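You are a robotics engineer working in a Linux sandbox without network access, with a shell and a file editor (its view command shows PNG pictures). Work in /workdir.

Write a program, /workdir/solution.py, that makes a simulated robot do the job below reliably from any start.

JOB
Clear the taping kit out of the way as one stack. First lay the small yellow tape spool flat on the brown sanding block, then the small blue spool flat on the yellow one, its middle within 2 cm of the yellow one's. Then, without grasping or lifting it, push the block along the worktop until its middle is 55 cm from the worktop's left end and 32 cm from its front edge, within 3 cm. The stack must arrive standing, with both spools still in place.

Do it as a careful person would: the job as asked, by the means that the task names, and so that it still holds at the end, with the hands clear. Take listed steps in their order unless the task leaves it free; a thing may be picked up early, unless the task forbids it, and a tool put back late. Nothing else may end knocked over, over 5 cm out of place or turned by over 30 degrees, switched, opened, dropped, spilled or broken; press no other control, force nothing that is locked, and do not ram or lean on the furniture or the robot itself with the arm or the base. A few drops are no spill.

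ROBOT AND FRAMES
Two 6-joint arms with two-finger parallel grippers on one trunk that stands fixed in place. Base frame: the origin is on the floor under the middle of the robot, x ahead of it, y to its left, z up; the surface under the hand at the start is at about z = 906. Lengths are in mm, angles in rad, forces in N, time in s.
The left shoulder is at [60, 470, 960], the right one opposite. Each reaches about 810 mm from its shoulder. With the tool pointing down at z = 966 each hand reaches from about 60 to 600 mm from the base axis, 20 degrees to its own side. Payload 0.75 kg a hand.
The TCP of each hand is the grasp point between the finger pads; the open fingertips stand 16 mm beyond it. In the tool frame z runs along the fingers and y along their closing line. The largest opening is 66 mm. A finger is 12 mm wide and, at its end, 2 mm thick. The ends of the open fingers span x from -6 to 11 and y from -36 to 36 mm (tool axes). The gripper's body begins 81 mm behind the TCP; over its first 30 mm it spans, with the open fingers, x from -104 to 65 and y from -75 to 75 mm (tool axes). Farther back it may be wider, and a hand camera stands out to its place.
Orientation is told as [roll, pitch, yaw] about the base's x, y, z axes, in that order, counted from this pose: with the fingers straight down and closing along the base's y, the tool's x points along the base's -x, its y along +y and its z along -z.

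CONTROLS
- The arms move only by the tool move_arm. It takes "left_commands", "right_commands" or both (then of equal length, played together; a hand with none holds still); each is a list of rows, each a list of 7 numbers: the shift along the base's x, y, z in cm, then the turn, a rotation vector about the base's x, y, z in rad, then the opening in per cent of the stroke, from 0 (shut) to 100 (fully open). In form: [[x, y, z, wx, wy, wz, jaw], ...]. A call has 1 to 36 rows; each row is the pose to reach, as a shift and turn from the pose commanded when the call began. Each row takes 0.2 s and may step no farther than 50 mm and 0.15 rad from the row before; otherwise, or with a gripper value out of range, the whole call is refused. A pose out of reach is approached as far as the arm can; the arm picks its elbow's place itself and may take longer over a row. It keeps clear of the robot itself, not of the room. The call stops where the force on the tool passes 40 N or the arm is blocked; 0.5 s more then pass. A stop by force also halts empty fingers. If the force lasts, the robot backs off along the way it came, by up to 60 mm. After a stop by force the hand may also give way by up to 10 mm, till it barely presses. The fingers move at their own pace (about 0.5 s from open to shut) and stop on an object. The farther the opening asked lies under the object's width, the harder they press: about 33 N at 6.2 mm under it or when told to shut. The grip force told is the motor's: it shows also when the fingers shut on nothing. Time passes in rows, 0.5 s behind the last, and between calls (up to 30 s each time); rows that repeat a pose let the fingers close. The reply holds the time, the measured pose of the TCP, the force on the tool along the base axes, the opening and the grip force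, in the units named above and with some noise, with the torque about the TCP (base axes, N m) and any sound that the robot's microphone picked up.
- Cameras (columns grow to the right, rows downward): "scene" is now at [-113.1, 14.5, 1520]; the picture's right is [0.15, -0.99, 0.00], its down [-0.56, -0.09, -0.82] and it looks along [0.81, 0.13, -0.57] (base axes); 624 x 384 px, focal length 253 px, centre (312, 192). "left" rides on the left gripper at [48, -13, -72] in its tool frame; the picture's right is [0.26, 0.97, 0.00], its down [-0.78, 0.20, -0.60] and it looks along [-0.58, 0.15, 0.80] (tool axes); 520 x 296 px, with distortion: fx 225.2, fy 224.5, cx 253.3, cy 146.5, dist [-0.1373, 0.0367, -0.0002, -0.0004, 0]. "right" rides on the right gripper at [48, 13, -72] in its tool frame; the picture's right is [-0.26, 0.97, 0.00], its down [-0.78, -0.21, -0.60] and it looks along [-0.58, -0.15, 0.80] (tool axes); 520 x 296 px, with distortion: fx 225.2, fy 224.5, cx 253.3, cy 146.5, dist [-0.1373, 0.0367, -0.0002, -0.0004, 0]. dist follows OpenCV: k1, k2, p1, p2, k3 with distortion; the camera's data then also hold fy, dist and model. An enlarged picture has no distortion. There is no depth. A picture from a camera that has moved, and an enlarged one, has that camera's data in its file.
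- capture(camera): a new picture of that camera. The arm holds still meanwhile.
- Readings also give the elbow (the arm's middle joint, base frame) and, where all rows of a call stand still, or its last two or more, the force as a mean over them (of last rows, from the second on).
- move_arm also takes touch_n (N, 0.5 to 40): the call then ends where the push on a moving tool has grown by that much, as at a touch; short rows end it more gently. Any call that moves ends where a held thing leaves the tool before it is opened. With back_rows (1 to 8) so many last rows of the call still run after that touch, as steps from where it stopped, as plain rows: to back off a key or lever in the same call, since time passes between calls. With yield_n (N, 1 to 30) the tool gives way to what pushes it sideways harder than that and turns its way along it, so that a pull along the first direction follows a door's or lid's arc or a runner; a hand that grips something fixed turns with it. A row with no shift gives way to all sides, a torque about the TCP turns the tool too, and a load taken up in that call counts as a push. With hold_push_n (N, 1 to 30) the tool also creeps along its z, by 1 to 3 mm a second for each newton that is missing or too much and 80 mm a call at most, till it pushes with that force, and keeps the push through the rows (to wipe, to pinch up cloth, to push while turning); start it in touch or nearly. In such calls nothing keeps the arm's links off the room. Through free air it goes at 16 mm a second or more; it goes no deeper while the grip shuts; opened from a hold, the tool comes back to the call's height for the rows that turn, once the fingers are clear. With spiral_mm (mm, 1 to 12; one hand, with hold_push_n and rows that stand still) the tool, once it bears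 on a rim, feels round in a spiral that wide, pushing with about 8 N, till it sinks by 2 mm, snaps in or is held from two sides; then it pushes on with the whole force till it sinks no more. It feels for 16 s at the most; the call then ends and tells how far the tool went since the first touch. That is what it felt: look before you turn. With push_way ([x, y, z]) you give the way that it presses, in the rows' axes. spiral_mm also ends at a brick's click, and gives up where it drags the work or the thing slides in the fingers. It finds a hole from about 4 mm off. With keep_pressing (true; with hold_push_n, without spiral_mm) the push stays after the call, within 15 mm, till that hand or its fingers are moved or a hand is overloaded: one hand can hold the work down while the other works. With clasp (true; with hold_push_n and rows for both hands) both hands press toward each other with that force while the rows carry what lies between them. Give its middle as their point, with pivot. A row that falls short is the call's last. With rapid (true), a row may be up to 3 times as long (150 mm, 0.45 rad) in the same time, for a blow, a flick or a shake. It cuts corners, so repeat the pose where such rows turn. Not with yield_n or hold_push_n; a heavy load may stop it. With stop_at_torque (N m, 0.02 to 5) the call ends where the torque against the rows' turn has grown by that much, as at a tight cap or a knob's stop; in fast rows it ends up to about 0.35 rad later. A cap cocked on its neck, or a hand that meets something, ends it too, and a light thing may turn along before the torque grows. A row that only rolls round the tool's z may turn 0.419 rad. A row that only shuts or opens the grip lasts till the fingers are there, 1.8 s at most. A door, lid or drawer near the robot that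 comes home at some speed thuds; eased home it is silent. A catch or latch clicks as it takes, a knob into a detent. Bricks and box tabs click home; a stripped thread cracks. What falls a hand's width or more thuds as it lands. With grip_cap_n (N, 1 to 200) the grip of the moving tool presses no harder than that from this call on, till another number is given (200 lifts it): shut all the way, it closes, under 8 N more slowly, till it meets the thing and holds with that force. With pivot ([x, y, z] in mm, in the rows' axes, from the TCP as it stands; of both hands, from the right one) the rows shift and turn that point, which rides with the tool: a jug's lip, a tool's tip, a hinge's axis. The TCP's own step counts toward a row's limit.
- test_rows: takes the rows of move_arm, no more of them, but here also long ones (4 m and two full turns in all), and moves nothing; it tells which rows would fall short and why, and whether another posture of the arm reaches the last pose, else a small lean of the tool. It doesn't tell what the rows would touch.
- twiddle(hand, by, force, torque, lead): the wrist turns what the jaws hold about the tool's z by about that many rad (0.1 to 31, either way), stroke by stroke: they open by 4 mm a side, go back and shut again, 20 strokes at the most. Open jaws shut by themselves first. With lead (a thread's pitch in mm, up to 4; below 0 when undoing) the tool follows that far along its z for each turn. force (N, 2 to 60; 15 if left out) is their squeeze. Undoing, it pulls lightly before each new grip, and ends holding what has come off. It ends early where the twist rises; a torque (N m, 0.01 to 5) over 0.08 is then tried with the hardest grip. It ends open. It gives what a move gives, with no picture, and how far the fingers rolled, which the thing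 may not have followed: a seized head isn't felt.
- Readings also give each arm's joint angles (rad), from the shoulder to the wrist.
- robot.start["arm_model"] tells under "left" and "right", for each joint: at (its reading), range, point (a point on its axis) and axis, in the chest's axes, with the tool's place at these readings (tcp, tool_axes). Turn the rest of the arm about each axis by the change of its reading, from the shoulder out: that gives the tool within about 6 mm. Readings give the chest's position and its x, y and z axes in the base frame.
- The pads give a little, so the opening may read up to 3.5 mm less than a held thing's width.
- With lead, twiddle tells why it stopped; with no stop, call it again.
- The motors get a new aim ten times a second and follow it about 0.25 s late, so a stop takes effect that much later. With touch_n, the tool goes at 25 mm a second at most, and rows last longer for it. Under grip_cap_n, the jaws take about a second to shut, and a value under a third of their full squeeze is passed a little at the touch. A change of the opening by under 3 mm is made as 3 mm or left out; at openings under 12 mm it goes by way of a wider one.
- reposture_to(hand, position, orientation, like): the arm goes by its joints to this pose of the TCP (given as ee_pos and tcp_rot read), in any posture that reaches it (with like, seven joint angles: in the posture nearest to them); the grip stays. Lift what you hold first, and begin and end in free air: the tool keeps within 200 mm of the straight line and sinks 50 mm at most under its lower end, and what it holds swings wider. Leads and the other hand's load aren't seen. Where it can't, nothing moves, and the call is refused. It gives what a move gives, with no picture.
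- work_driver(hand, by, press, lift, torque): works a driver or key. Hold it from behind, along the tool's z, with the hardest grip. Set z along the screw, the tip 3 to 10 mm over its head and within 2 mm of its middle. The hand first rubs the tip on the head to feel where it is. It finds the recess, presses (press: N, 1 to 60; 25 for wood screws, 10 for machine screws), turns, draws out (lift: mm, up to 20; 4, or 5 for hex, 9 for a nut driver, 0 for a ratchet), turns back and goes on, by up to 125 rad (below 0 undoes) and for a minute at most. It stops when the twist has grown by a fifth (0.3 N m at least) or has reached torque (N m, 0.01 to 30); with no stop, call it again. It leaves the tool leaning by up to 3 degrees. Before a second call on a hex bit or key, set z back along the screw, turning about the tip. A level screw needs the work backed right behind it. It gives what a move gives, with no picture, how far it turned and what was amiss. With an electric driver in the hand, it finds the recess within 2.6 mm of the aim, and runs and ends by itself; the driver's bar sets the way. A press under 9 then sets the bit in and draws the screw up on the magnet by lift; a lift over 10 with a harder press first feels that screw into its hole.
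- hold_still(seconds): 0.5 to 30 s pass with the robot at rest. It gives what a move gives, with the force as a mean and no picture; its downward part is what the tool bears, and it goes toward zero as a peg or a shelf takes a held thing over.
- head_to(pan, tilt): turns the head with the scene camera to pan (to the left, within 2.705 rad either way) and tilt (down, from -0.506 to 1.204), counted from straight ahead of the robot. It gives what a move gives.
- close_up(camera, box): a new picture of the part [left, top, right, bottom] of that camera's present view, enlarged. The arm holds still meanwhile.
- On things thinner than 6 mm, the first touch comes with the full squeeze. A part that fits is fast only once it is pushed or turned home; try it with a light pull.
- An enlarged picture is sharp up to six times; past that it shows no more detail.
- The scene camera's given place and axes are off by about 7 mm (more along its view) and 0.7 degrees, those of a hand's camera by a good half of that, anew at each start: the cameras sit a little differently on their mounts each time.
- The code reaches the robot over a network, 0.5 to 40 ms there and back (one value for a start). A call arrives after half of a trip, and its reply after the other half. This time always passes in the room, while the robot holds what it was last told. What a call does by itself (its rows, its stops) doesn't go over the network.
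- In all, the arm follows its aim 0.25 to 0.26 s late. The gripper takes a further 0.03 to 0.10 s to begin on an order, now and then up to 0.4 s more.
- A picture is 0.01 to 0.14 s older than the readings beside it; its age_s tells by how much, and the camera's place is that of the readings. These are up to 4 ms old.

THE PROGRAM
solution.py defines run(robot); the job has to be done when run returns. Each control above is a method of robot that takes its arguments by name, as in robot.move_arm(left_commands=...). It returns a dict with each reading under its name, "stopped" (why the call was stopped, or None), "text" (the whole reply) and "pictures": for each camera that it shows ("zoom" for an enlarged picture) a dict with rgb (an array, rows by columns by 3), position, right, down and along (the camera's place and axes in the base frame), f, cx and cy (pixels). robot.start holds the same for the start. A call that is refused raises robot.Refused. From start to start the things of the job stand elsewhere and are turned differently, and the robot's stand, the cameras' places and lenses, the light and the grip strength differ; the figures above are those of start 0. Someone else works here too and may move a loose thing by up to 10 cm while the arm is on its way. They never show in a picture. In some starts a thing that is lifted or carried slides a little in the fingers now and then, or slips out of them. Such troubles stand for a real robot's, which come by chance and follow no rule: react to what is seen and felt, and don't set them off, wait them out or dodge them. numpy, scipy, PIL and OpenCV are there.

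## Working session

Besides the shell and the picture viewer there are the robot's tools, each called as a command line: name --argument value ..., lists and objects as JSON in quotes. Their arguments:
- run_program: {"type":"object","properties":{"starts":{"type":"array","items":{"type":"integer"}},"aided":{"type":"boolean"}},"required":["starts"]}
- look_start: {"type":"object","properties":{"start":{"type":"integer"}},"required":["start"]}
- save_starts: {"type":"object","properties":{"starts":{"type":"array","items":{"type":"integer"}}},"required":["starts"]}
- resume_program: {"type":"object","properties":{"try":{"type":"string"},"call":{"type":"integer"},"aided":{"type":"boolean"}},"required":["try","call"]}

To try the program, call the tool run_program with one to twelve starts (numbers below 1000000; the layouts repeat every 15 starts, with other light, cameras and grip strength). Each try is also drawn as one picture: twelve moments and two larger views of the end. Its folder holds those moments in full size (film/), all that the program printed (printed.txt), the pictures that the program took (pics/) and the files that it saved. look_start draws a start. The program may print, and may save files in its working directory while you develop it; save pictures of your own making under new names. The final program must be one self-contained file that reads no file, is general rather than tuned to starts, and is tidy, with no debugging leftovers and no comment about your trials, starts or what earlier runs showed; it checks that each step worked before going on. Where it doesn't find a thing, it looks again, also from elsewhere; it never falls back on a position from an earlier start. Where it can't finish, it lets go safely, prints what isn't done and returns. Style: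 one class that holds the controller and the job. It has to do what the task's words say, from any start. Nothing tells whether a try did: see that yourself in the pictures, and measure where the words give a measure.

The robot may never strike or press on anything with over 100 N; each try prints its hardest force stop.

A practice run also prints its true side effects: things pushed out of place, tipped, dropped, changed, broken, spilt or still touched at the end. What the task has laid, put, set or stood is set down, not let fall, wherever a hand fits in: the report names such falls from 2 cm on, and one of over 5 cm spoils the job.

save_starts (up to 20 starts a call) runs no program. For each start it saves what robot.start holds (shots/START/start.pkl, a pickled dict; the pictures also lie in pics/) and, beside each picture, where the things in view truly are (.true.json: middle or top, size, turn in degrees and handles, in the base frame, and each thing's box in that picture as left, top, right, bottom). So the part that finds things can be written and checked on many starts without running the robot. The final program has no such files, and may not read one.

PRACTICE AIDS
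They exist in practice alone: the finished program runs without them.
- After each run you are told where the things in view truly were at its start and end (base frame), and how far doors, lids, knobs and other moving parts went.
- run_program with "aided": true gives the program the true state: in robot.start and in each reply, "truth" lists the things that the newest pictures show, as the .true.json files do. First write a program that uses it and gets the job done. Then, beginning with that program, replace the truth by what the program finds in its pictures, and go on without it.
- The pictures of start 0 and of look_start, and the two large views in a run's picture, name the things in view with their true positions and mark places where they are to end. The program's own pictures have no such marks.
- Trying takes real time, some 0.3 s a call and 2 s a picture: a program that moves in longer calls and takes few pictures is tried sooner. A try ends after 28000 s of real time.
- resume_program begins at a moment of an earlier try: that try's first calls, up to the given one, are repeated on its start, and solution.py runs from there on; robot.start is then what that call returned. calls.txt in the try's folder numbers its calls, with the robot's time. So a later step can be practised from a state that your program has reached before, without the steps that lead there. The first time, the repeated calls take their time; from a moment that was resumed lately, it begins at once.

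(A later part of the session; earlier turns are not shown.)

```bash
cd /workdir && sed -n 620,870p solution.py
```

```text
                continue
            foot = block.pos - BLOCK[2] * UP
            origin = at_height(view.pos, foot, TOP)
            front = trace_line(view, origin, np.pi, (20, 480), (-330, 330), 0.3)
            if front is None:
                continue
            yaw = -np.arctan(np.polyfit(front[:, 1], front[:, 0], 1)[0])
            inland, along = heading(yaw), heading(yaw + np.pi / 2)
            origin -= np.median((origin - front) @ inland) * inland
            left = trace_line(view, origin + 270 * inland, yaw + np.pi / 2, (60, 900), (-250, 250), 0.07)
            if left is None:
                continue
            origin += (np.median((left - origin) @ along) - 480) * along
            back = trace_line(view, origin, yaw, (420, 900), (-430, 430), 0.06, crease=True)
            self.corner, self.worktop_yaw, rot, shift = fit_worktop(view.pos, foot, yaw, front, left, back)
            self.head_turn, self.head_shift = view.axes @ rot.T @ view.axes.T, view.axes @ shift
            self.goal = self.corner + turn(self.worktop_yaw * UP) @ (FROM_FRONT, -FROM_LEFT, 0)
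            return
        raise RuntimeError("the worktop's edges are not to be seen")

    def from_edges(self, points):
        """Distances from the worktop's front edge and left end."""
        return ((points - self.corner) @ turn(self.worktop_yaw * UP))[..., :2] * (1, -1)

    def look(self):
        """Find the three things anew, and mark whatever else stands on the worktop."""
        self.things = things = {}
        views = []
        for view in self.overviews():
            views.append(view)
            self.find_missing(view)
            if len(things) == 3:
                break
        grid = np.array(list(itertools.product(range(150, 800, 8), range(-800, 800, 8), [TOP])))
        others = views[0].masks["coloured"] & ~covered(views[0], things.values(), 4)
        taken = (sample(others, project(views[0], grid)) > 0.5) & (self.from_edges(grid) > 0).all(axis=1)
        self.clutter = grid[taken] + CLUTTER_H * UP
        for arm in self.arms:
            if len(things) < 3 and "block" in things:
                self.attempt(self.look_from_hand, arm)
                self.park()

    def find_missing(self, view):
        """Add the things that this view shows, from the top of the stack down."""
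        for kind in ("blue", "yellow", "block"):
            if kind not in self.things:
                spools = [item for item in self.things.values() if item.kind != "block"]
                found = (kind == "yellow" and self.find_under_blue(view)) or self.find(view, kind, spools)
                if found:
                    self.things[kind] = self.settle(view, found)

    def find_under_blue(self, view):
        """The yellow spool, by the white tape on it, where the blue one lies on it."""
        blue = self.things.get("blue")
        if not blue or not np.isclose(blue.pos[2] - 2 * SPOOL_H, (TOP, TOP + BLOCK[2])).any():
            return None
        guess = thing("tape", blue.pos - SPOOL_H * UP)
        found = locate(self.close_up(view, guess.pos), guess, 17, (10, 3, 0.005), [blue])
        return found and thing("yellow", at_height(view.pos, found.pos, guess.pos[2]))

    @staticmethod
    def settle(view, item):
        """Put a level thing exactly at the nearest height that it can rest at."""
        levels = TOP + np.array([BLOCK[2]] if item.kind == "block" else
                                [SPOOL_H, 2 * SPOOL_H, BLOCK[2] + SPOOL_H, BLOCK[2] + 2 * SPOOL_H])
        if tilt_of(item) > LEVEL:
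            return item
        level = levels[np.abs(levels - item.pos[2]).argmin()]
        return thing(item.kind, at_height(view.pos, item.pos, level), level_turn(item.rot[:, 2]) @ item.rot)

    # ------------------------------------------------------------ hand cameras

    def calibrate(self, arm, picture):
        """Find how the camera truly sits on the hand, from the open fingers in its picture."""
        view = make_view(picture, arm.mount_pos, arm.mount_axes)
        fingers = locate(view, thing("fingers", (0, 0, 0)), 15, (10, 10, 0.007))
        if fingers and (not arm.lens or fingers.quality > arm.lens.quality):
            arm.lens = SimpleNamespace(pos=(arm.mount_pos - fingers.pos) @ fingers.rot,
                                       axes=arm.mount_axes @ fingers.rot, quality=fingers.quality)
        if not arm.lens:
            raise RuntimeError(f"the {arm.name} fingertips are not to be made out")

    def hand_view(self, arm):
        """A picture from the hand, placed by the calibrated lens and the tool's true axes."""
        picture = self.robot.capture(camera=arm.name)["pictures"][arm.name]
        if not arm.lens or (arm.lens.quality < 0.85 and arm.jaw == OPEN):
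            self.calibrate(arm, picture)
        rot = camera_axes(picture).T @ arm.mount_axes
        grip = picture["position"] + rot @ (GRIP - arm.mount_pos)
        rot = rot @ arm.twist
        view = make_view(picture, grip + rot @ (arm.lens.pos - GRIP), arm.lens.axes @ rot.T, arm.name)
        view.grip, view.tool = grip, rot
        return view

    def sight(self, arm, view, guess, span, doubt, covers=(), square=False):
        """Locate a thing from the hand.  A level thing also shows how the hand is truly tilted,
        and with square the block shows how the hand is truly turned."""
        steps = round(doubt[-1] / 0.025) if guess.kind == "block" else 0
        found = locate(view, guess, span, doubt, covers, np.outer(0.05 * np.arange(-steps, steps + 1), UP))
        if found is None:
            raise RuntimeError(f"the hand does not see the {NAMES[guess.kind]} where it was")
        if tilt_of(guess) < 0.01:
            fix = guess.rot @ found.rot.T if square else level_turn(found.rot[:, 2])
            arm.twist = turn(turn_vector(arm.twist @ view.tool.T @ fix @ view.tool))
            found.pos, found.rot = view.grip + fix @ (found.pos - view.grip), fix @ found.rot
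        return found

    def match(self, arm, item, seen, allowed):
        """Take over how the hand's positions differ from the head's.  A jump in that means that the
        thing has been moved, unless the head has meanwhile found it at the same place again."""
        if apart(seen.pos, item.pos + arm.shift) > allowed and len(self.attempts_at(item)) < 2:
            raise RuntimeError(f"the {NAMES[item.kind]} seems to have been moved")
        arm.shift = seen.pos - item.pos

    def look_from_hand(self, arm):
        """Look for what the head does not make out from this hand's side, measuring from the block."""
        block, others = self.things["block"], [t for t in self.things.values() if t.kind != "block"]
        way = unit((block.pos - arm.points[1]) * (1, 1, 0))
        back = max(170, apart(block.pos, arm.points[1]) - 480)
        self.move(arm, block.pos - back * way + 130 * UP, tool_rot(bearing(way), PITCHES[0]))
        guess, *covers = (thing(t.kind, t.pos + arm.shift, t.rot) for t in (block, *others))
        seen = self.sight(arm, self.hand_view(arm), guess, 42, (42, 42, 0.08, 0.1), covers, square=True)
        arm.shift = seen.pos - block.pos
        view = self.hand_view(arm)
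        view.pos = view.pos - arm.shift
        self.find_missing(view)

    def holds(self, arm):
        return 25 < self.reading[f"{arm.name}_opening"] < 58

    def check_load(self, arm):
        """Measure how the spool sits in the fingers.  Gives the picture and the spool."""
        if not self.holds(arm):
            raise RuntimeError(f"the {NAMES[arm.held.kind]} is not in the fingers")
        view = self.hand_view(arm)
        guess = thing(arm.held.kind, view.grip + view.tool @ arm.held.pos, view.tool @ arm.held.rot)
        leans = [a * view.tool[:, 1] for a in (-0.6, -0.3, 0, 0.3, 0.6)]
        spool = (locate(view, guess, 8, (10, 10, 0.1))
                 or locate(view, guess, 18, (15, 15, 0.3), turns=leans) or guess)
        arm.held = thing(spool.kind, (spool.pos - view.grip) @ view.tool, view.tool.T @ spool.rot)
        return view, spool

    # ------------------------------------------------------------ planning

    def note_attempt(self, arm, item, rot):
        self.attempts.append(SimpleNamespace(arm=arm, kind=item.kind, pos=item.pos, yaw=bearing(-rot[:, 0])))

    def attempts_at(self, item):
        return [old for old in self.attempts if old.kind == item.kind and apart(old.pos, item.pos) < 5]

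    def obstacles(self, *but):
        return np.vstack([self.clutter] + [columns(t) for kind, t in self.things.items() if kind not in but])

    @staticmethod
    def grip_point(spool, rot):
        """Where the grip point goes so that the fingertips stay just above what the spool lies on.
        A leaning spool leaves room for a deeper grip."""
        drop = (rot @ (GRIP - TIP_NEAR))[2]
        middle = spool.pos - SPOOL_H / 2 * spool.rot[:, 2] + min(8, 14 * tilt_of(spool)) * rot[:, 2]
        return middle + (TIP_CLEARANCE + drop - SPOOL_H / 2) * UP

    def best_yaw(self, arm, spool, pitch, tops, lift):
        """Cost and yaw of the best way for this hand to take or set down a spool lying there.
        Ways that were tried there before cost more."""
        radial = bearing(spool.pos - arm.points[1])
        tops = tops[apart(tops, spool.pos) < 200]
        tried = np.array([old.yaw for old in self.attempts_at(spool) if old.arm is arm])
        options = [(np.inf, radial)]
        for yaw in radial + np.arange(-1.5, 1.51, 0.15):
            rot = tool_rot(yaw, pitch)
            point = self.grip_point(spool, rot)
            spare = self.spare_reach(arm, point + arm.shift + [lift * UP, -LOOK_BACK * rot[:, 2]], rot)
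            if spare < 0:
                continue
            room = clearance(point + self.hand_shape @ rot.T, tops)
            cost = (abs(yaw - radial) + 0.25 * max(0, 18 - room) + 2 * max(0, 5 - room)
                    + 0.02 * max(0, 20 - spare) + (np.abs(wrap(tried - yaw)) < 0.35).sum())
            if tilt_of(spool) > LEVEL:
                axis = spool.rot[:, 2] @ rot
                cost += 25 * abs(axis[1]) + 6 * max(0, 0.8 - abs(axis @ HAND_SIGHT))
            options.append((cost, yaw))
        return min(options)

    def plan_carry(self, spool, base, arms=None):
        """The best arm and tool axes for taking the spool and laying it on base."""
        laid = thing(spool.kind, base.pos + SPOOL_H * UP)
        around_spool, around_base = self.obstacles(spool.kind), self.obstacles(spool.kind, base.kind)
        if spool.pos[2] > TOP + 1.5 * SPOOL_H and tilt_of(spool) < LEVEL:
            around_spool = around_spool[around_spool[:, 2] > spool.pos[2] - SPOOL_H + 1]
        around_base = around_base[around_base[:, 2] > base.pos[2] + 1]
        plans = []
        for arm, pitch in itertools.product(arms or self.arms, PITCHES):
            take_cost, take_yaw = self.best_yaw(arm, spool, pitch, around_spool, lift=35)
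            lay_cost, lay_yaw = self.best_yaw(arm, laid, pitch, around_base, lift=15)
            plans.append(SimpleNamespace(cost=take_cost + lay_cost + 2 * pitch, arm=arm,
                                         take=tool_rot(take_yaw, pitch), lay=tool_rot(lay_yaw, pitch)))
        return min(plans, key=lambda plan: plan.cost)

    def free_places(self, kind, near, block_room=125.0):
        """Bare places on the worktop for a spool, the nearest first."""
        grid = np.array(list(itertools.product(range(240, 640, 30), range(-600, 601, 30), [TOP])))
        tops = self.obstacles(kind)
        usable = ((self.from_edges(grid) > 65).all(axis=1) & (apart(grid[:, None], tops).min(axis=1) > 70)
                  & (apart(grid, self.things["block"].pos) > block_room))
        grid = grid[usable]
        return [thing("worktop", point) for point in grid[np.argsort(apart(grid, near))]]

    # ------------------------------------------------------------ the spools

    def take(self, arm, spool, rot):
        """Come down round the spool in steps, looking before each, grip it and lift it off."""
        self.note_attempt(arm, spool, rot)
        seen = thing(spool.kind, spool.pos + arm.shift, spool.rot)
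        self.move(arm, self.grip_point(seen, rot) - LOOK_BACK * rot[:, 2], rot)
        seen = self.sight(arm, self.hand_view(arm), seen, 42, (42, 42, 0.1))
        self.match(arm, spool, seen, 32)
        for height, span, allowed in ((48, 14, 5.0), (23, 8, 2.5), (0, 6, 3.5)):
            back = height / -rot[2, 2]
            for _ in range(4):
                aim = self.grip_point(seen, rot) - back * rot[:, 2]
                self.move(arm, aim, rot, within=0.6 * allowed, speed=50)
                seen = self.sight(arm, self.hand_view(arm), seen, span, (span, span, 0.025))
                miss = (self.pose(arm)[0] - self.grip_point(seen, rot)) @ rot + back * UP
                if np.linalg.norm(miss[:2] if back else miss) < allowed:
                    break
            else:
                raise RuntimeError(f"the fingers do not line up with the {NAMES[spool.kind]}")
        arm.shift = seen.pos - spool.pos
        point, rot = self.pose(arm)
        self.set_jaw(arm, SHUT)
        arm.held = thing(spool.kind, (seen.pos - point) @ rot * (1, 0, 1), rot.T @ seen.rot)
        if not self.holds(arm):
            raise RuntimeError(f"the fingers missed the {NAMES[spool.kind]}")
        self.move(arm, point + (CARRY_CLEARANCE + 5) * UP, rot, speed=40)
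        self.check_load(arm)

    def hover_point(self, arm, rot, over, gap):
        """The grip point at which the lowest part of load and fingers is gap above that point."""
        normal = rot @ arm.held.rot[:, 2]
        middle = rot @ arm.held.pos - SPOOL_H / 2 * normal
        lowest = min(middle[2] - SPOOL_H / 2 * abs(normal[2]) - SPOOL_R * np.linalg.norm(normal[:2]),
                     (rot @ (TIP_NEAR - GRIP))[2], (rot @ (TIP_FAR - GRIP))[2])
        return over - middle * (1, 1, 0) + (gap - lowest) * UP

    def carry(self, arm, over, rot):
        """Take the held spool over that point, keeping low until something lies in the way."""
        point, axes = self.pose(arm)
        tops = self.obstacles(arm.held.kind) + arm.shift
        way = np.linspace(point, over, 31)
        height = max(point[2] - self.hover_point(arm, axes, 0 * UP, CARRY_CLEARANCE)[2],
                     TOP + arm.shift[2] + 5)
```

run_program --starts '[124,125,126,127,128,129,130,131,132,133,134,135]'

```text
start 124: the program ran to its end; ended at 157 s after 112 calls; force stops 0; side effects: none; picture: runs/032_start124/film.png
truly, at the start (base frame, mm): thread seal tape spool middle [466.0, 16.0, 913.0], turned -140.0 degrees; sanding block middle [500.0, 150.0, 921.0], turned -90.0 degrees; thread seal tape spool middle [477.0, 332.0, 913.0], turned -114.0 degrees; microfibre cloth middle [538.0, -261.0, 922.0], its own corners [[582.0, -189.0, 909.0], [620.0, -284.0, 913.0], [556.0, -381.0, 922.0], [528.0, -215.0, 931.0]], 43% lying open; far left unit top drawer middle [566.0, 391.0, 759.0], slid to 0.0 (shut 0.0, open 420.0)
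truly, at the end (base frame, mm): thread seal tape spool middle [644.0, 158.0, 943.0], turned -110.0 degrees; sanding block middle [648.0, 158.0, 921.0], turned -72.0 degrees; thread seal tape spool middle [645.0, 159.0, 958.0], turned -119.0 degrees; microfibre cloth middle [538.0, -261.0, 922.0], its own corners [[582.0, -189.0, 909.0], [620.0, -284.0, 913.0], [556.0, -381.0, 922.0], [528.0, -215.0, 931.0]], 43% lying open
truly, parts that move: far left unit top drawer slides from 0 (shut) to 420 (open) mm: 0 at the start, 0 to 0 on the way, 0 at the end; inner left unit top drawer slides from 0 (shut) to 420 (open) mm: 0 at the start, 0 to 0 on the way, 0 at the end; far left unit second drawer slides from 0 (shut) to 420 (open) mm: 0 at the start, 0 to 0 on the way, 0 at the end
Done: the stack stands 548 mm from the left end, 320 mm from the front.

start 125: the program ran to its end; ended at 204 s after 137 calls; force stops 0; side effects: none; picture: runs/032_start125/film.png
truly, at the start (base frame, mm): thread seal tape spool middle [351.0, -162.0, 913.0], turned -1.0 degrees; sanding block middle [400.0, 100.0, 921.0], turned -90.0 degrees; thread seal tape spool middle [362.0, 288.0, 913.0], turned 120.0 degrees; microfibre cloth middle [438.0, -311.0, 922.0], its own corners [[482.0, -239.0, 909.0], [520.0, -334.0, 913.0], [456.0, -431.0, 922.0], [428.0, -265.0, 931.0]], 43% lying open; far left unit top drawer middle [466.0, 341.0, 759.0], slid to 0.0 (shut 0.0, open 420.0)
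truly, at the end (base frame, mm): thread seal tape spool middle [548.0, 111.0, 943.0], turned 43.0 degrees; sanding block middle [550.0, 109.0, 921.0], turned -86.0 degrees; thread seal tape spool middle [549.0, 110.0, 958.0], turned 106.0 degrees; microfibre cloth middle [438.0, -311.0, 922.0], its own corners [[482.0, -239.0, 909.0], [520.0, -334.0, 913.0], [456.0, -431.0, 922.0], [428.0, -265.0, 931.0]], 43% lying open
truly, parts that move: far left unit top drawer slides from 0 (shut) to 420 (open) mm: 0 at the start, 0 to 0 on the way, 0 at the end; inner left unit top drawer slides from 0 (shut) to 420 (open) mm: 0 at the start, 0 to 0 on the way, 0 at the end; inner left unit second drawer slides from 0 (shut) to 420 (open) mm: 0 at the start, 0 to 0 on the way, 0 at the end; far left unit second drawer slides from 0 (shut) to 420 (open) mm: 0 at the start, 0 to 0 on the way, 0 at the end
Done: the stack stands 548 mm from the left end, 322 mm from the front.

start 126: the program ran to its end; ended at 149 s after 112 calls; force stops 0; side effects: none; picture: runs/032_start126/film.png
truly, at the start (base frame, mm): thread seal tape spool middle [495.0, 53.0, 913.0], turned -103.0 degrees; sanding block middle [450.0, 200.0, 921.0], turned -90.0 degrees; thread seal tape spool middle [367.0, 346.0, 913.0], turned -140.0 degrees; microfibre cloth middle [488.0, -211.0, 922.0], its own corners [[532.0, -139.0, 909.0], [570.0, -234.0, 913.0], [506.0, -331.0, 922.0], [478.0, -165.0, 931.0]], 43% lying open
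truly, at the end (base frame, mm): thread seal tape spool middle [594.0, 203.0, 943.0], turned -92.0 degrees; sanding block middle [599.0, 204.0, 921.0], turned -89.0 degrees; thread seal tape spool middle [596.0, 203.0, 958.0], turned -152.0 degrees; microfibre cloth middle [488.0, -211.0, 922.0], its own corners [[532.0, -139.0, 909.0], [570.0, -234.0, 913.0], [506.0, -331.0, 922.0], [478.0, -165.0, 931.0]], 43% lying open
truly, parts that move: inner left unit top drawer slides from 0 (shut) to 420 (open) mm: 0 at the start, 0 to 0 on the way, 0 at the end; far left unit top drawer slides from 0 (shut) to 420 (open) mm: 0 at the start, 0 to 0 on the way, 0 at the end; far left unit second drawer slides from 0 (shut) to 420 (open) mm: 0 at the start, 0 to 0 on the way, 0 at the end
Done: the stack stands 551 mm from the left end, 323 mm from the front.

start 127: the program ran to its end; ended at 153 s after 105 calls; force stops 0; side effects: none; picture: runs/032_start127/film.png
truly, at the start (base frame, mm): thread seal tape spool middle [299.0, -142.0, 913.0], turned 27.0 degrees; sanding block middle [400.0, -100.0, 921.0], turned -90.0 degrees; thread seal tape spool middle [297.0, 102.0, 913.0], turned 126.0 degrees; microfibre cloth middle [438.0, -511.0, 922.0], its own corners [[482.0, -439.0, 909.0], [520.0, -534.0, 913.0], [456.0, -631.0, 922.0], [428.0, -465.0, 931.0]], 43% lying open; far left unit top drawer middle [466.0, 141.0, 759.0], slid to 0.0 (shut 0.0, open 420.0)
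truly, at the end (base frame, mm): thread seal tape spool middle [546.0, -97.0, 943.0], turned 18.0 degrees; sanding block middle [548.0, -99.0, 921.0], turned -92.0 degrees; thread seal tape spool middle [548.0, -98.0, 958.0], turned 102.0 degrees; microfibre cloth middle [438.0, -511.0, 922.0], its own corners [[482.0, -439.0, 909.0], [520.0, -534.0, 913.0], [456.0, -631.0, 922.0], [428.0, -465.0, 931.0]], 43% lying open; inner left unit top drawer middle [457.0, -535.0, 759.0], slid to 0.0 (shut 0.0, open 420.0)
truly, parts that move: far left unit top drawer slides from 0 (shut) to 420 (open) mm: 0 at the start, 0 to 0 on the way, 0 at the end; inner left unit top drawer slides from 0 (shut) to 420 (open) mm: 0 at the start, 0 to 0 on the way, 0 at the end; far left unit second drawer slides from 0 (shut) to 420 (open) mm: 0 at the start, 0 to 0 on the way, 0 at the end
Done: the stack stands 555 mm from the left end, 318 mm from the front.

start 128: the program ran to its end; ended at 200 s after 130 calls; force stops 0; side effects: none; picture: runs/032_start128/film.png
truly, at the start (base frame, mm): thread seal tape spool middle [470.0, -180.0, 913.0], turned -63.0 degrees; sanding block middle [450.0, 100.0, 921.0], turned -90.0 degrees; thread seal tape spool middle [377.0, 379.0, 913.0], turned -70.0 degrees; microfibre cloth middle [488.0, -311.0, 922.0], its own corners [[532.0, -239.0, 909.0], [570.0, -334.0, 913.0], [506.0, -431.0, 922.0], [478.0, -265.0, 931.0]], 43% lying open; far left unit top drawer middle [516.0, 341.0, 759.0], slid to 0.0 (shut 0.0, open 420.0)
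truly, at the end (base frame, mm): thread seal tape spool middle [595.0, 114.0, 943.0], turned -60.0 degrees; sanding block middle [598.0, 113.0, 921.0], turned -77.0 degrees; thread seal tape spool middle [597.0, 113.0, 958.0], turned -88.0 degrees; microfibre cloth middle [488.0, -311.0, 922.0], its own corners [[532.0, -239.0, 909.0], [570.0, -334.0, 913.0], [506.0, -431.0, 922.0], [478.0, -265.0, 931.0]], 43% lying open
truly, parts that move: far left unit top drawer slides from 0 (shut) to 420 (open) mm: 0 at the start, 0 to 0 on the way, 0 at the end; inner left unit top drawer slides from 0 (shut) to 420 (open) mm: 0 at the start, 0 to 0 on the way, 0 at the end; inner left unit second drawer slides from 0 (shut) to 420 (open) mm: 0 at the start, 0 to 0 on the way, 0 at the end; far left unit second drawer slides from 0 (shut) to 420 (open) mm: 0 at the start, 0 to 0 on the way, 0 at the end
Done: the stack stands 544 mm from the left end, 319 mm from the front.

start 129: the program ran to its end; ended at 156 s after 113 calls; force stops 0; side effects: none; picture: runs/032_start129/film.png
truly, at the start (base frame, mm): thread seal tape spool middle [289.0, -435.0, 913.0], turned 37.0 degrees; sanding block middle [400.0, -200.0, 921.0], turned -90.0 degrees; thread seal tape spool middle [434.0, -29.0, 913.0], turned 78.0 degrees; microfibre cloth middle [438.0, -611.0, 922.0], its own corners [[482.0, -539.0, 909.0], [520.0, -634.0, 913.0], [456.0, -731.0, 922.0], [428.0, -565.0, 931.0]], 43% lying open
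truly, at the end (base frame, mm): thread seal tape spool middle [548.0, -201.0, 943.0], turned 65.0 degrees; sanding block middle [550.0, -202.0, 921.0], turned -91.0 degrees; thread seal tape spool middle [549.0, -201.0, 958.0], turned 66.0 degrees; microfibre cloth middle [438.0, -611.0, 922.0], its own corners [[482.0, -539.0, 909.0], [520.0, -634.0, 913.0], [456.0, -731.0, 922.0], [428.0, -565.0, 931.0]], 43% lying open
truly, parts that move: inner left unit top drawer slides from 0 (shut) to 420 (open) mm: 0 at the start, 0 to 0 on the way, 0 at the end; far left unit top drawer slides from 0 (shut) to 420 (open) mm: 0 at the start, 0 to 0 on the way, 0 at the end; far left unit second drawer slides from 0 (shut) to 420 (open) mm: 0 at the start, 0 to 0 on the way, 0 at the end
Done: the stack stands 559 mm from the left end, 319 mm from the front.

start 130: the program ran to its end; ended at 199 s after 137 calls; force stops 0; side effects: none; picture: runs/032_start130/film.png
truly, at the start (base frame, mm): thread seal tape spool middle [461.0, -113.0, 913.0], turned -152.0 degrees; sanding block middle [400.0, 100.0, 921.0], turned -90.0 degrees; thread seal tape spool middle [281.0, 158.0, 913.0], turned -149.0 degrees; far left unit top drawer middle [466.0, 341.0, 759.0], slid to 0.0 (shut 0.0, open 420.0); microfibre cloth middle [438.0, -311.0, 922.0], its own corners [[482.0, -239.0, 909.0], [520.0, -334.0, 913.0], [456.0, -431.0, 922.0], [428.0, -265.0, 931.0]], 43% lying open; tool box lid middle [658.0, -950.0, 1073.0], turned to -0.0 degrees (shut 0.0, open 105.0); tool box middle [660.0, -950.0, 967.0], turned -90.0 degrees
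truly, at the end (base frame, mm): thread seal tape spool middle [547.0, 113.0, 943.0], turned -113.0 degrees; sanding block middle [549.0, 112.0, 921.0], turned -89.0 degrees; thread seal tape spool middle [548.0, 114.0, 958.0], turned -141.0 degrees; microfibre cloth middle [438.0, -311.0, 922.0], its own corners [[482.0, -239.0, 909.0], [520.0, -334.0, 913.0], [456.0, -431.0, 922.0], [428.0, -265.0, 931.0]], 43% lying open
truly, parts that move: far left unit top drawer slides from 0 (shut) to 420 (open) mm: 0 at the start, 0 to 0 on the way, 0 at the end; tool box lid turns from 0 (shut) to 105 (open) degrees: -0 at the start, -0 to -0 on the way, -0 at the end; inner left unit top drawer slides from 0 (shut) to 420 (open) mm: 0 at the start, 0 to 0 on the way, 0 at the end; inner left unit second drawer slides from 0 (shut) to 420 (open) mm: 0 at the start, 0 to 0 on the way, 0 at the end; far left unit second drawer slides from 0 (shut) to 420 (open) mm: 0 at the start, 0 to 0 on the way, 0 at the end
Done: the stack stands 545 mm from the left end, 322 mm from the front.

start 131: the program ran to its end; ended at 165 s after 115 calls; force stops 0; side effects: none; picture: runs/032_start131/film.png
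truly, at the start (base frame, mm): thread seal tape spool middle [408.0, -74.0, 913.0], turned 16.0 degrees; sanding block middle [500.0, 150.0, 921.0], turned -90.0 degrees; thread seal tape spool middle [401.0, 173.0, 913.0], turned 157.0 degrees; microfibre cloth middle [538.0, -261.0, 922.0], its own corners [[582.0, -189.0, 909.0], [620.0, -284.0, 913.0], [556.0, -381.0, 922.0], [528.0, -215.0, 931.0]], 43% lying open
truly, at the end (base frame, mm): thread seal tape spool middle [644.0, 167.0, 943.0], turned 45.0 degrees; sanding block middle [648.0, 165.0, 921.0], turned -82.0 degrees; thread seal tape spool middle [645.0, 168.0, 958.0], turned 169.0 degrees; microfibre cloth middle [538.0, -261.0, 922.0], its own corners [[582.0, -189.0, 909.0], [620.0, -284.0, 913.0], [556.0, -381.0, 922.0], [528.0, -215.0, 931.0]], 43% lying open
truly, parts that move: inner left unit top drawer slides from 0 (shut) to 420 (open) mm: 0 at the start, 0 to 0 on the way, 0 at the end; far left unit top drawer slides from 0 (shut) to 420 (open) mm: 0 at the start, 0 to 0 on the way, 0 at the end; far left unit second drawer slides from 0 (shut) to 420 (open) mm: 0 at the start, 0 to 0 on the way, 0 at the end
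Done: the stack stands 540 mm from the left end, 321 mm from the front.

start 132: the program ran to its end; ended at 194 s after 131 calls; force stops 0; side effects: none; picture: runs/032_start132/film.png
truly, at the start (base frame, mm): thread seal tape spool middle [425.0, -99.0, 913.0], turned -98.0 degrees; sanding block middle [450.0, 150.0, 921.0], turned -90.0 degrees; thread seal tape spool middle [382.0, 338.0, 913.0], turned 154.0 degrees; tool box left catch middle [592.0, -788.0, 1028.0], turned to 0.0 degrees (shut 0.0, open 100.0); microfibre cloth middle [488.0, -261.0, 922.0], its own corners [[532.0, -189.0, 909.0], [570.0, -284.0, 913.0], [506.0, -381.0, 922.0], [478.0, -215.0, 931.0]], 43% lying open; far left unit top drawer middle [516.0, 391.0, 759.0], slid to 0.0 (shut 0.0, open 420.0); tool box lid middle [708.0, -900.0, 1073.0], turned to -0.0 degrees (shut 0.0, open 105.0); tool box right catch middle [592.0, -1012.0, 1028.0], turned to 0.0 degrees (shut 0.0, open 100.0); tool box middle [710.0, -900.0, 967.0], turned -90.0 degrees
truly, at the end (base frame, mm): thread seal tape spool middle [595.0, 160.0, 943.0], turned -72.0 degrees; sanding block middle [598.0, 159.0, 921.0], turned -85.0 degrees; thread seal tape spool middle [596.0, 160.0, 958.0], turned 138.0 degrees; microfibre cloth middle [488.0, -261.0, 922.0], its own corners [[532.0, -189.0, 909.0], [570.0, -284.0, 913.0], [506.0, -381.0, 922.0], [478.0, -215.0, 931.0]], 43% lying open
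truly, parts that move: tool box left catch turns from 0 (shut) to 100 (open) degrees: 0 at the start, 0 to 0 on the way, 0 at the end; far left unit top drawer slides from 0 (shut) to 420 (open) mm: 0 at the start, 0 to 0 on the way, 0 at the end; tool box lid turns from 0 (shut) to 105 (open) degrees: -0 at the start, -0 to -0 on the way, -0 at the end; tool box right catch turns from 0 (shut) to 100 (open) degrees: 0 at the start, 0 to 0 on the way, 0 at the end; inner left unit top drawer slides from 0 (shut) to 420 (open) mm: 0 at the start, 0 to 0 on the way, 0 at the end; inner left unit second drawer slides from 0 (shut) to 420 (open) mm: 0 at the start, 0 to 0 on the way, 0 at the end; far left unit second drawer slides from 0 (shut) to 420 (open) mm: 0 at the start, 0 to 0 on the way, 0 at the end
Done: the stack stands 548 mm from the left end, 321 mm from the front.

start 133: the program ran to its end; ended at 193 s after 137 calls; force stops 0; side effects: none; picture: runs/032_start133/film.png
truly, at the start (base frame, mm): thread seal tape spool middle [496.0, -47.0, 913.0], turned -28.0 degrees; sanding block middle [450.0, 150.0, 921.0], turned -90.0 degrees; thread seal tape spool middle [465.0, 420.0, 913.0], turned -24.0 degrees; microfibre cloth middle [488.0, -261.0, 922.0], its own corners [[532.0, -189.0, 909.0], [570.0, -284.0, 913.0], [506.0, -381.0, 922.0], [478.0, -215.0, 931.0]], 43% lying open; far left unit top drawer middle [516.0, 391.0, 759.0], slid to 0.0 (shut 0.0, open 420.0)
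truly, at the end (base frame, mm): thread seal tape spool middle [597.0, 158.0, 943.0], turned -10.0 degrees; sanding block middle [600.0, 157.0, 921.0], turned -99.0 degrees; thread seal tape spool middle [599.0, 157.0, 958.0], turned -64.0 degrees; microfibre cloth middle [488.0, -261.0, 922.0], its own corners [[532.0, -189.0, 909.0], [570.0, -284.0, 913.0], [506.0, -381.0, 922.0], [478.0, -215.0, 931.0]], 43% lying open
truly, parts that move: far left unit top drawer slides from 0 (shut) to 420 (open) mm: 0 at the start, 0 to 0 on the way, 0 at the end; inner left unit top drawer slides from 0 (shut) to 420 (open) mm: 0 at the start, 0 to 0 on the way, 0 at the end; inner left unit second drawer slides from 0 (shut) to 420 (open) mm: 0 at the start, 0 to 0 on the way, 0 at the end; far left unit second drawer slides from 0 (shut) to 420 (open) mm: 0 at the start, 0 to 0 on the way, 0 at the end
Done: the stack stands 549 mm from the left end, 322 mm from the front.

start 134: the program ran to its end; ended at 198 s after 138 calls; force stops 0; side effects: none; picture: runs/032_start134/film.png
truly, at the start (base frame, mm): thread seal tape spool middle [394.0, -106.0, 913.0], turned 142.0 degrees; sanding block middle [400.0, 150.0, 921.0], turned -90.0 degrees; thread seal tape spool middle [397.0, 431.0, 913.0], turned 35.0 degrees; microfibre cloth middle [438.0, -261.0, 922.0], its own corners [[482.0, -189.0, 909.0], [520.0, -284.0, 913.0], [456.0, -381.0, 922.0], [428.0, -215.0, 931.0]], 43% lying open; far left unit top drawer middle [466.0, 391.0, 759.0], slid to 0.0 (shut 0.0, open 420.0)
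truly, at the end (base frame, mm): thread seal tape spool middle [545.0, 157.0, 943.0], turned 174.0 degrees; sanding block middle [549.0, 156.0, 921.0], turned -88.0 degrees; thread seal tape spool middle [543.0, 158.0, 958.0], turned -1.0 degrees; microfibre cloth middle [438.0, -261.0, 922.0], its own corners [[482.0, -189.0, 909.0], [520.0, -284.0, 913.0], [456.0, -381.0, 922.0], [428.0, -215.0, 931.0]], 43% lying open; far left unit top drawer middle [466.0, 391.0, 759.0], slid to 0.0 (shut 0.0, open 420.0)
truly, parts that move: far left unit top drawer slides from 0 (shut) to 420 (open) mm: 0 at the start, 0 to 0 on the way, 0 at the end; inner left unit top drawer slides from 0 (shut) to 420 (open) mm: 0 at the start, 0 to 0 on the way, 0 at the end; inner left unit second drawer slides from 0 (shut) to 420 (open) mm: 0 at the start, 0 to 0 on the way, 0 at the end; far left unit second drawer slides from 0 (shut) to 420 (open) mm: 0 at the start, 0 to 0 on the way, 0 at the end
Done: the stack stands 549 mm from the left end, 322 mm from the front.

start 135: the program ran to its end; ended at 200 s after 136 calls; force stops 0; side effects: none; picture: runs/032_start135/film.png
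truly, at the start (base frame, mm): thread seal tape spool middle [371.0, -124.0, 913.0], turned -45.0 degrees; sanding block middle [450.0, 150.0, 921.0], turned -90.0 degrees; thread seal tape spool middle [533.0, 278.0, 913.0], turned 135.0 degrees; microfibre cloth middle [488.0, -261.0, 922.0], its own corners [[532.0, -189.0, 909.0], [570.0, -284.0, 913.0], [506.0, -381.0, 922.0], [478.0, -215.0, 931.0]], 43% lying open; far left unit top drawer middle [516.0, 391.0, 759.0], slid to 0.0 (shut 0.0, open 420.0)
truly, at the end (base frame, mm): thread seal tape spool middle [595.0, 160.0, 943.0], turned -13.0 degrees; sanding block middle [598.0, 160.0, 921.0], turned -86.0 degrees; thread seal tape spool middle [596.0, 159.0, 958.0], turned 122.0 degrees; microfibre cloth middle [488.0, -261.0, 922.0], its own corners [[532.0, -189.0, 909.0], [570.0, -284.0, 913.0], [506.0, -381.0, 922.0], [478.0, -215.0, 931.0]], 43% lying open
truly, parts that move: far left unit top drawer slides from 0 (shut) to 420 (open) mm: 0 at the start, 0 to 0 on the way, 0 at the end; inner left unit top drawer slides from 0 (shut) to 420 (open) mm: 0 at the start, 0 to 0 on the way, 0 at the end; inner left unit second drawer slides from 0 (shut) to 420 (open) mm: 0 at the start, 0 to 0 on the way, 0 at the end; far left unit second drawer slides from 0 (shut) to 420 (open) mm: 0 at the start, 0 to 0 on the way, 0 at the end
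Done: the stack stands 543 mm from the left end, 320 mm from the front.
```

View /workdir/runs/032_start131/film.png

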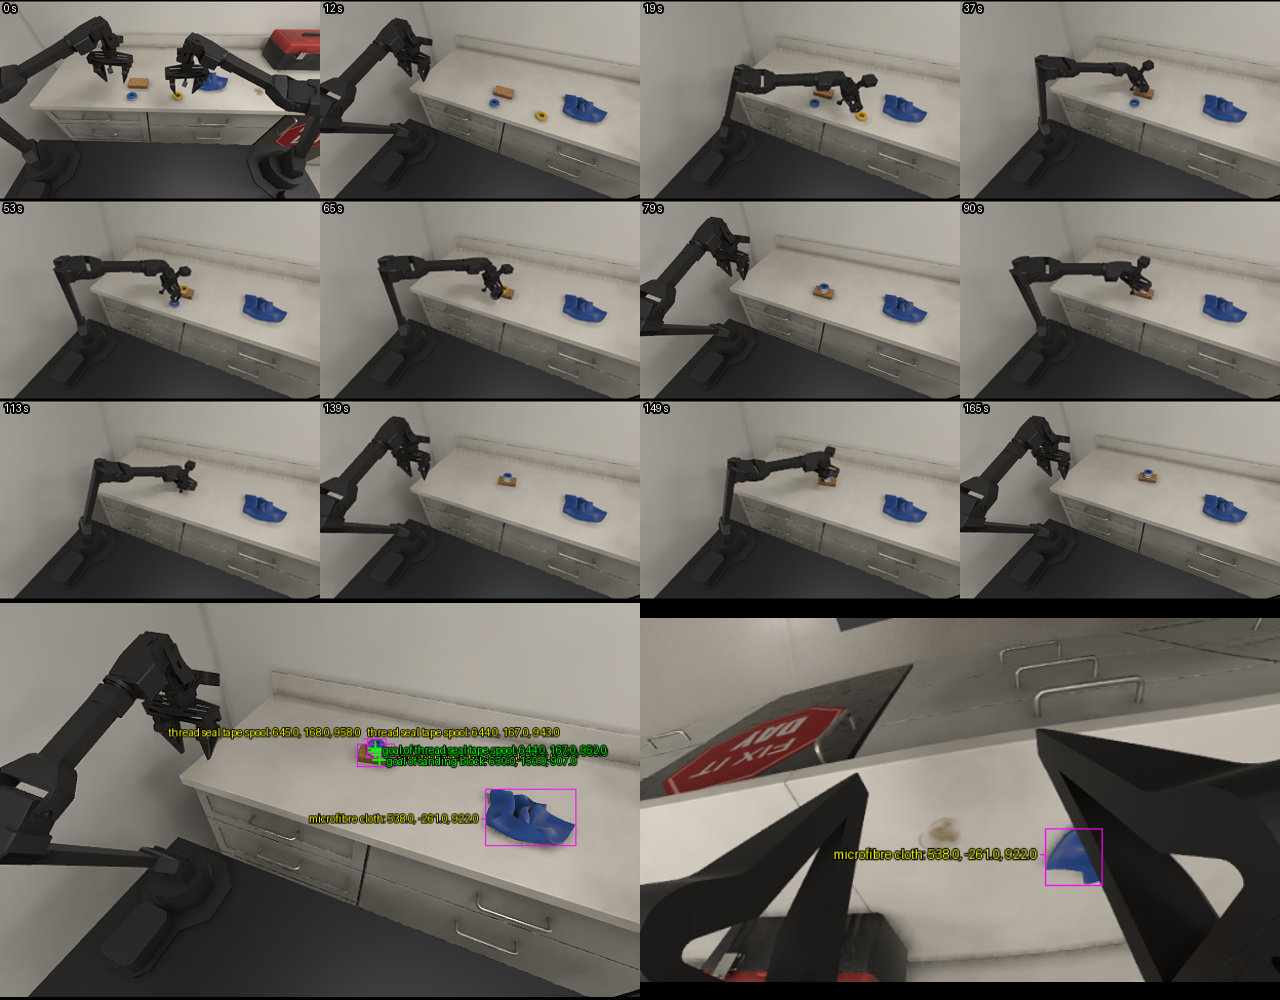

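View /workdir/runs/032_start128/film.png

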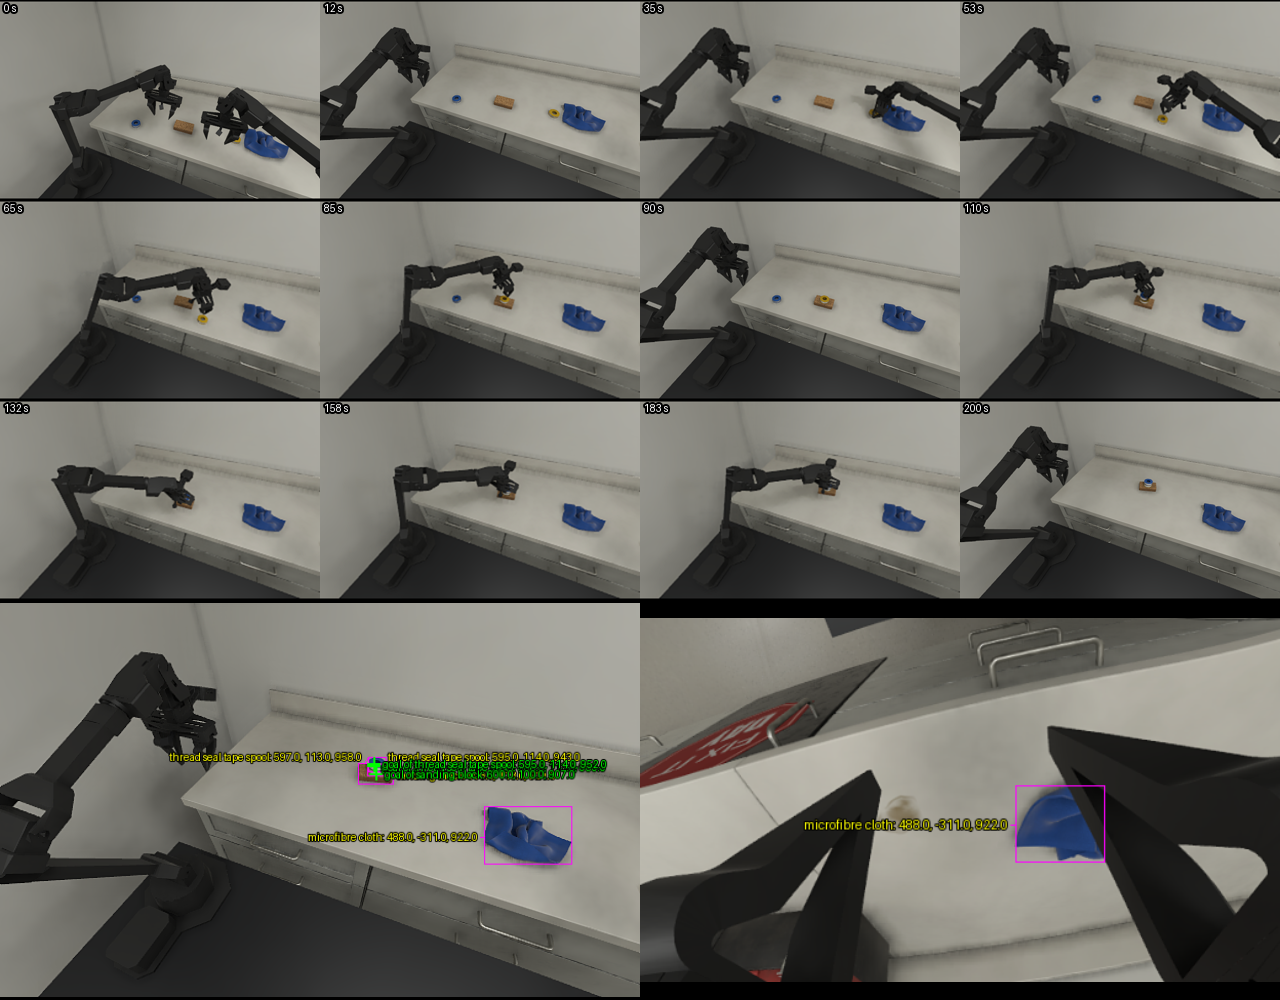

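```bash
cd /workdir && ls runs/032_start131; for d in runs/032_start*; do echo "$d: $(cat $d/printed.txt | tr '\n' '|')"; done
```

```text
calls.txt
film
film.png
pics
printed.txt
solution.py
runs/032_start124: Done: the stack stands 548 mm from the left end, 320 mm from the front.|
runs/032_start125: Done: the stack stands 548 mm from the left end, 322 mm from the front.|
runs/032_start126: Done: the stack stands 551 mm from the left end, 323 mm from the front.|
runs/032_start127: Done: the stack stands 555 mm from the left end, 318 mm from the front.|
runs/032_start128: Done: the stack stands 544 mm from the left end, 319 mm from the front.|
runs/032_start129: Done: the stack stands 559 mm from the left end, 319 mm from the front.|
runs/032_start130: Done: the stack stands 545 mm from the left end, 322 mm from the front.|
runs/032_start131: Done: the stack stands 540 mm from the left end, 321 mm from the front.|
runs/032_start132: Done: the stack stands 548 mm from the left end, 321 mm from the front.|
runs/032_start133: Done: the stack stands 549 mm from the left end, 322 mm from the front.|
runs/032_start134: Done: the stack stands 549 mm from the left end, 322 mm from the front.|
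runs/032_start135: Done: the stack stands 543 mm from the left end, 320 mm from the front.|
```

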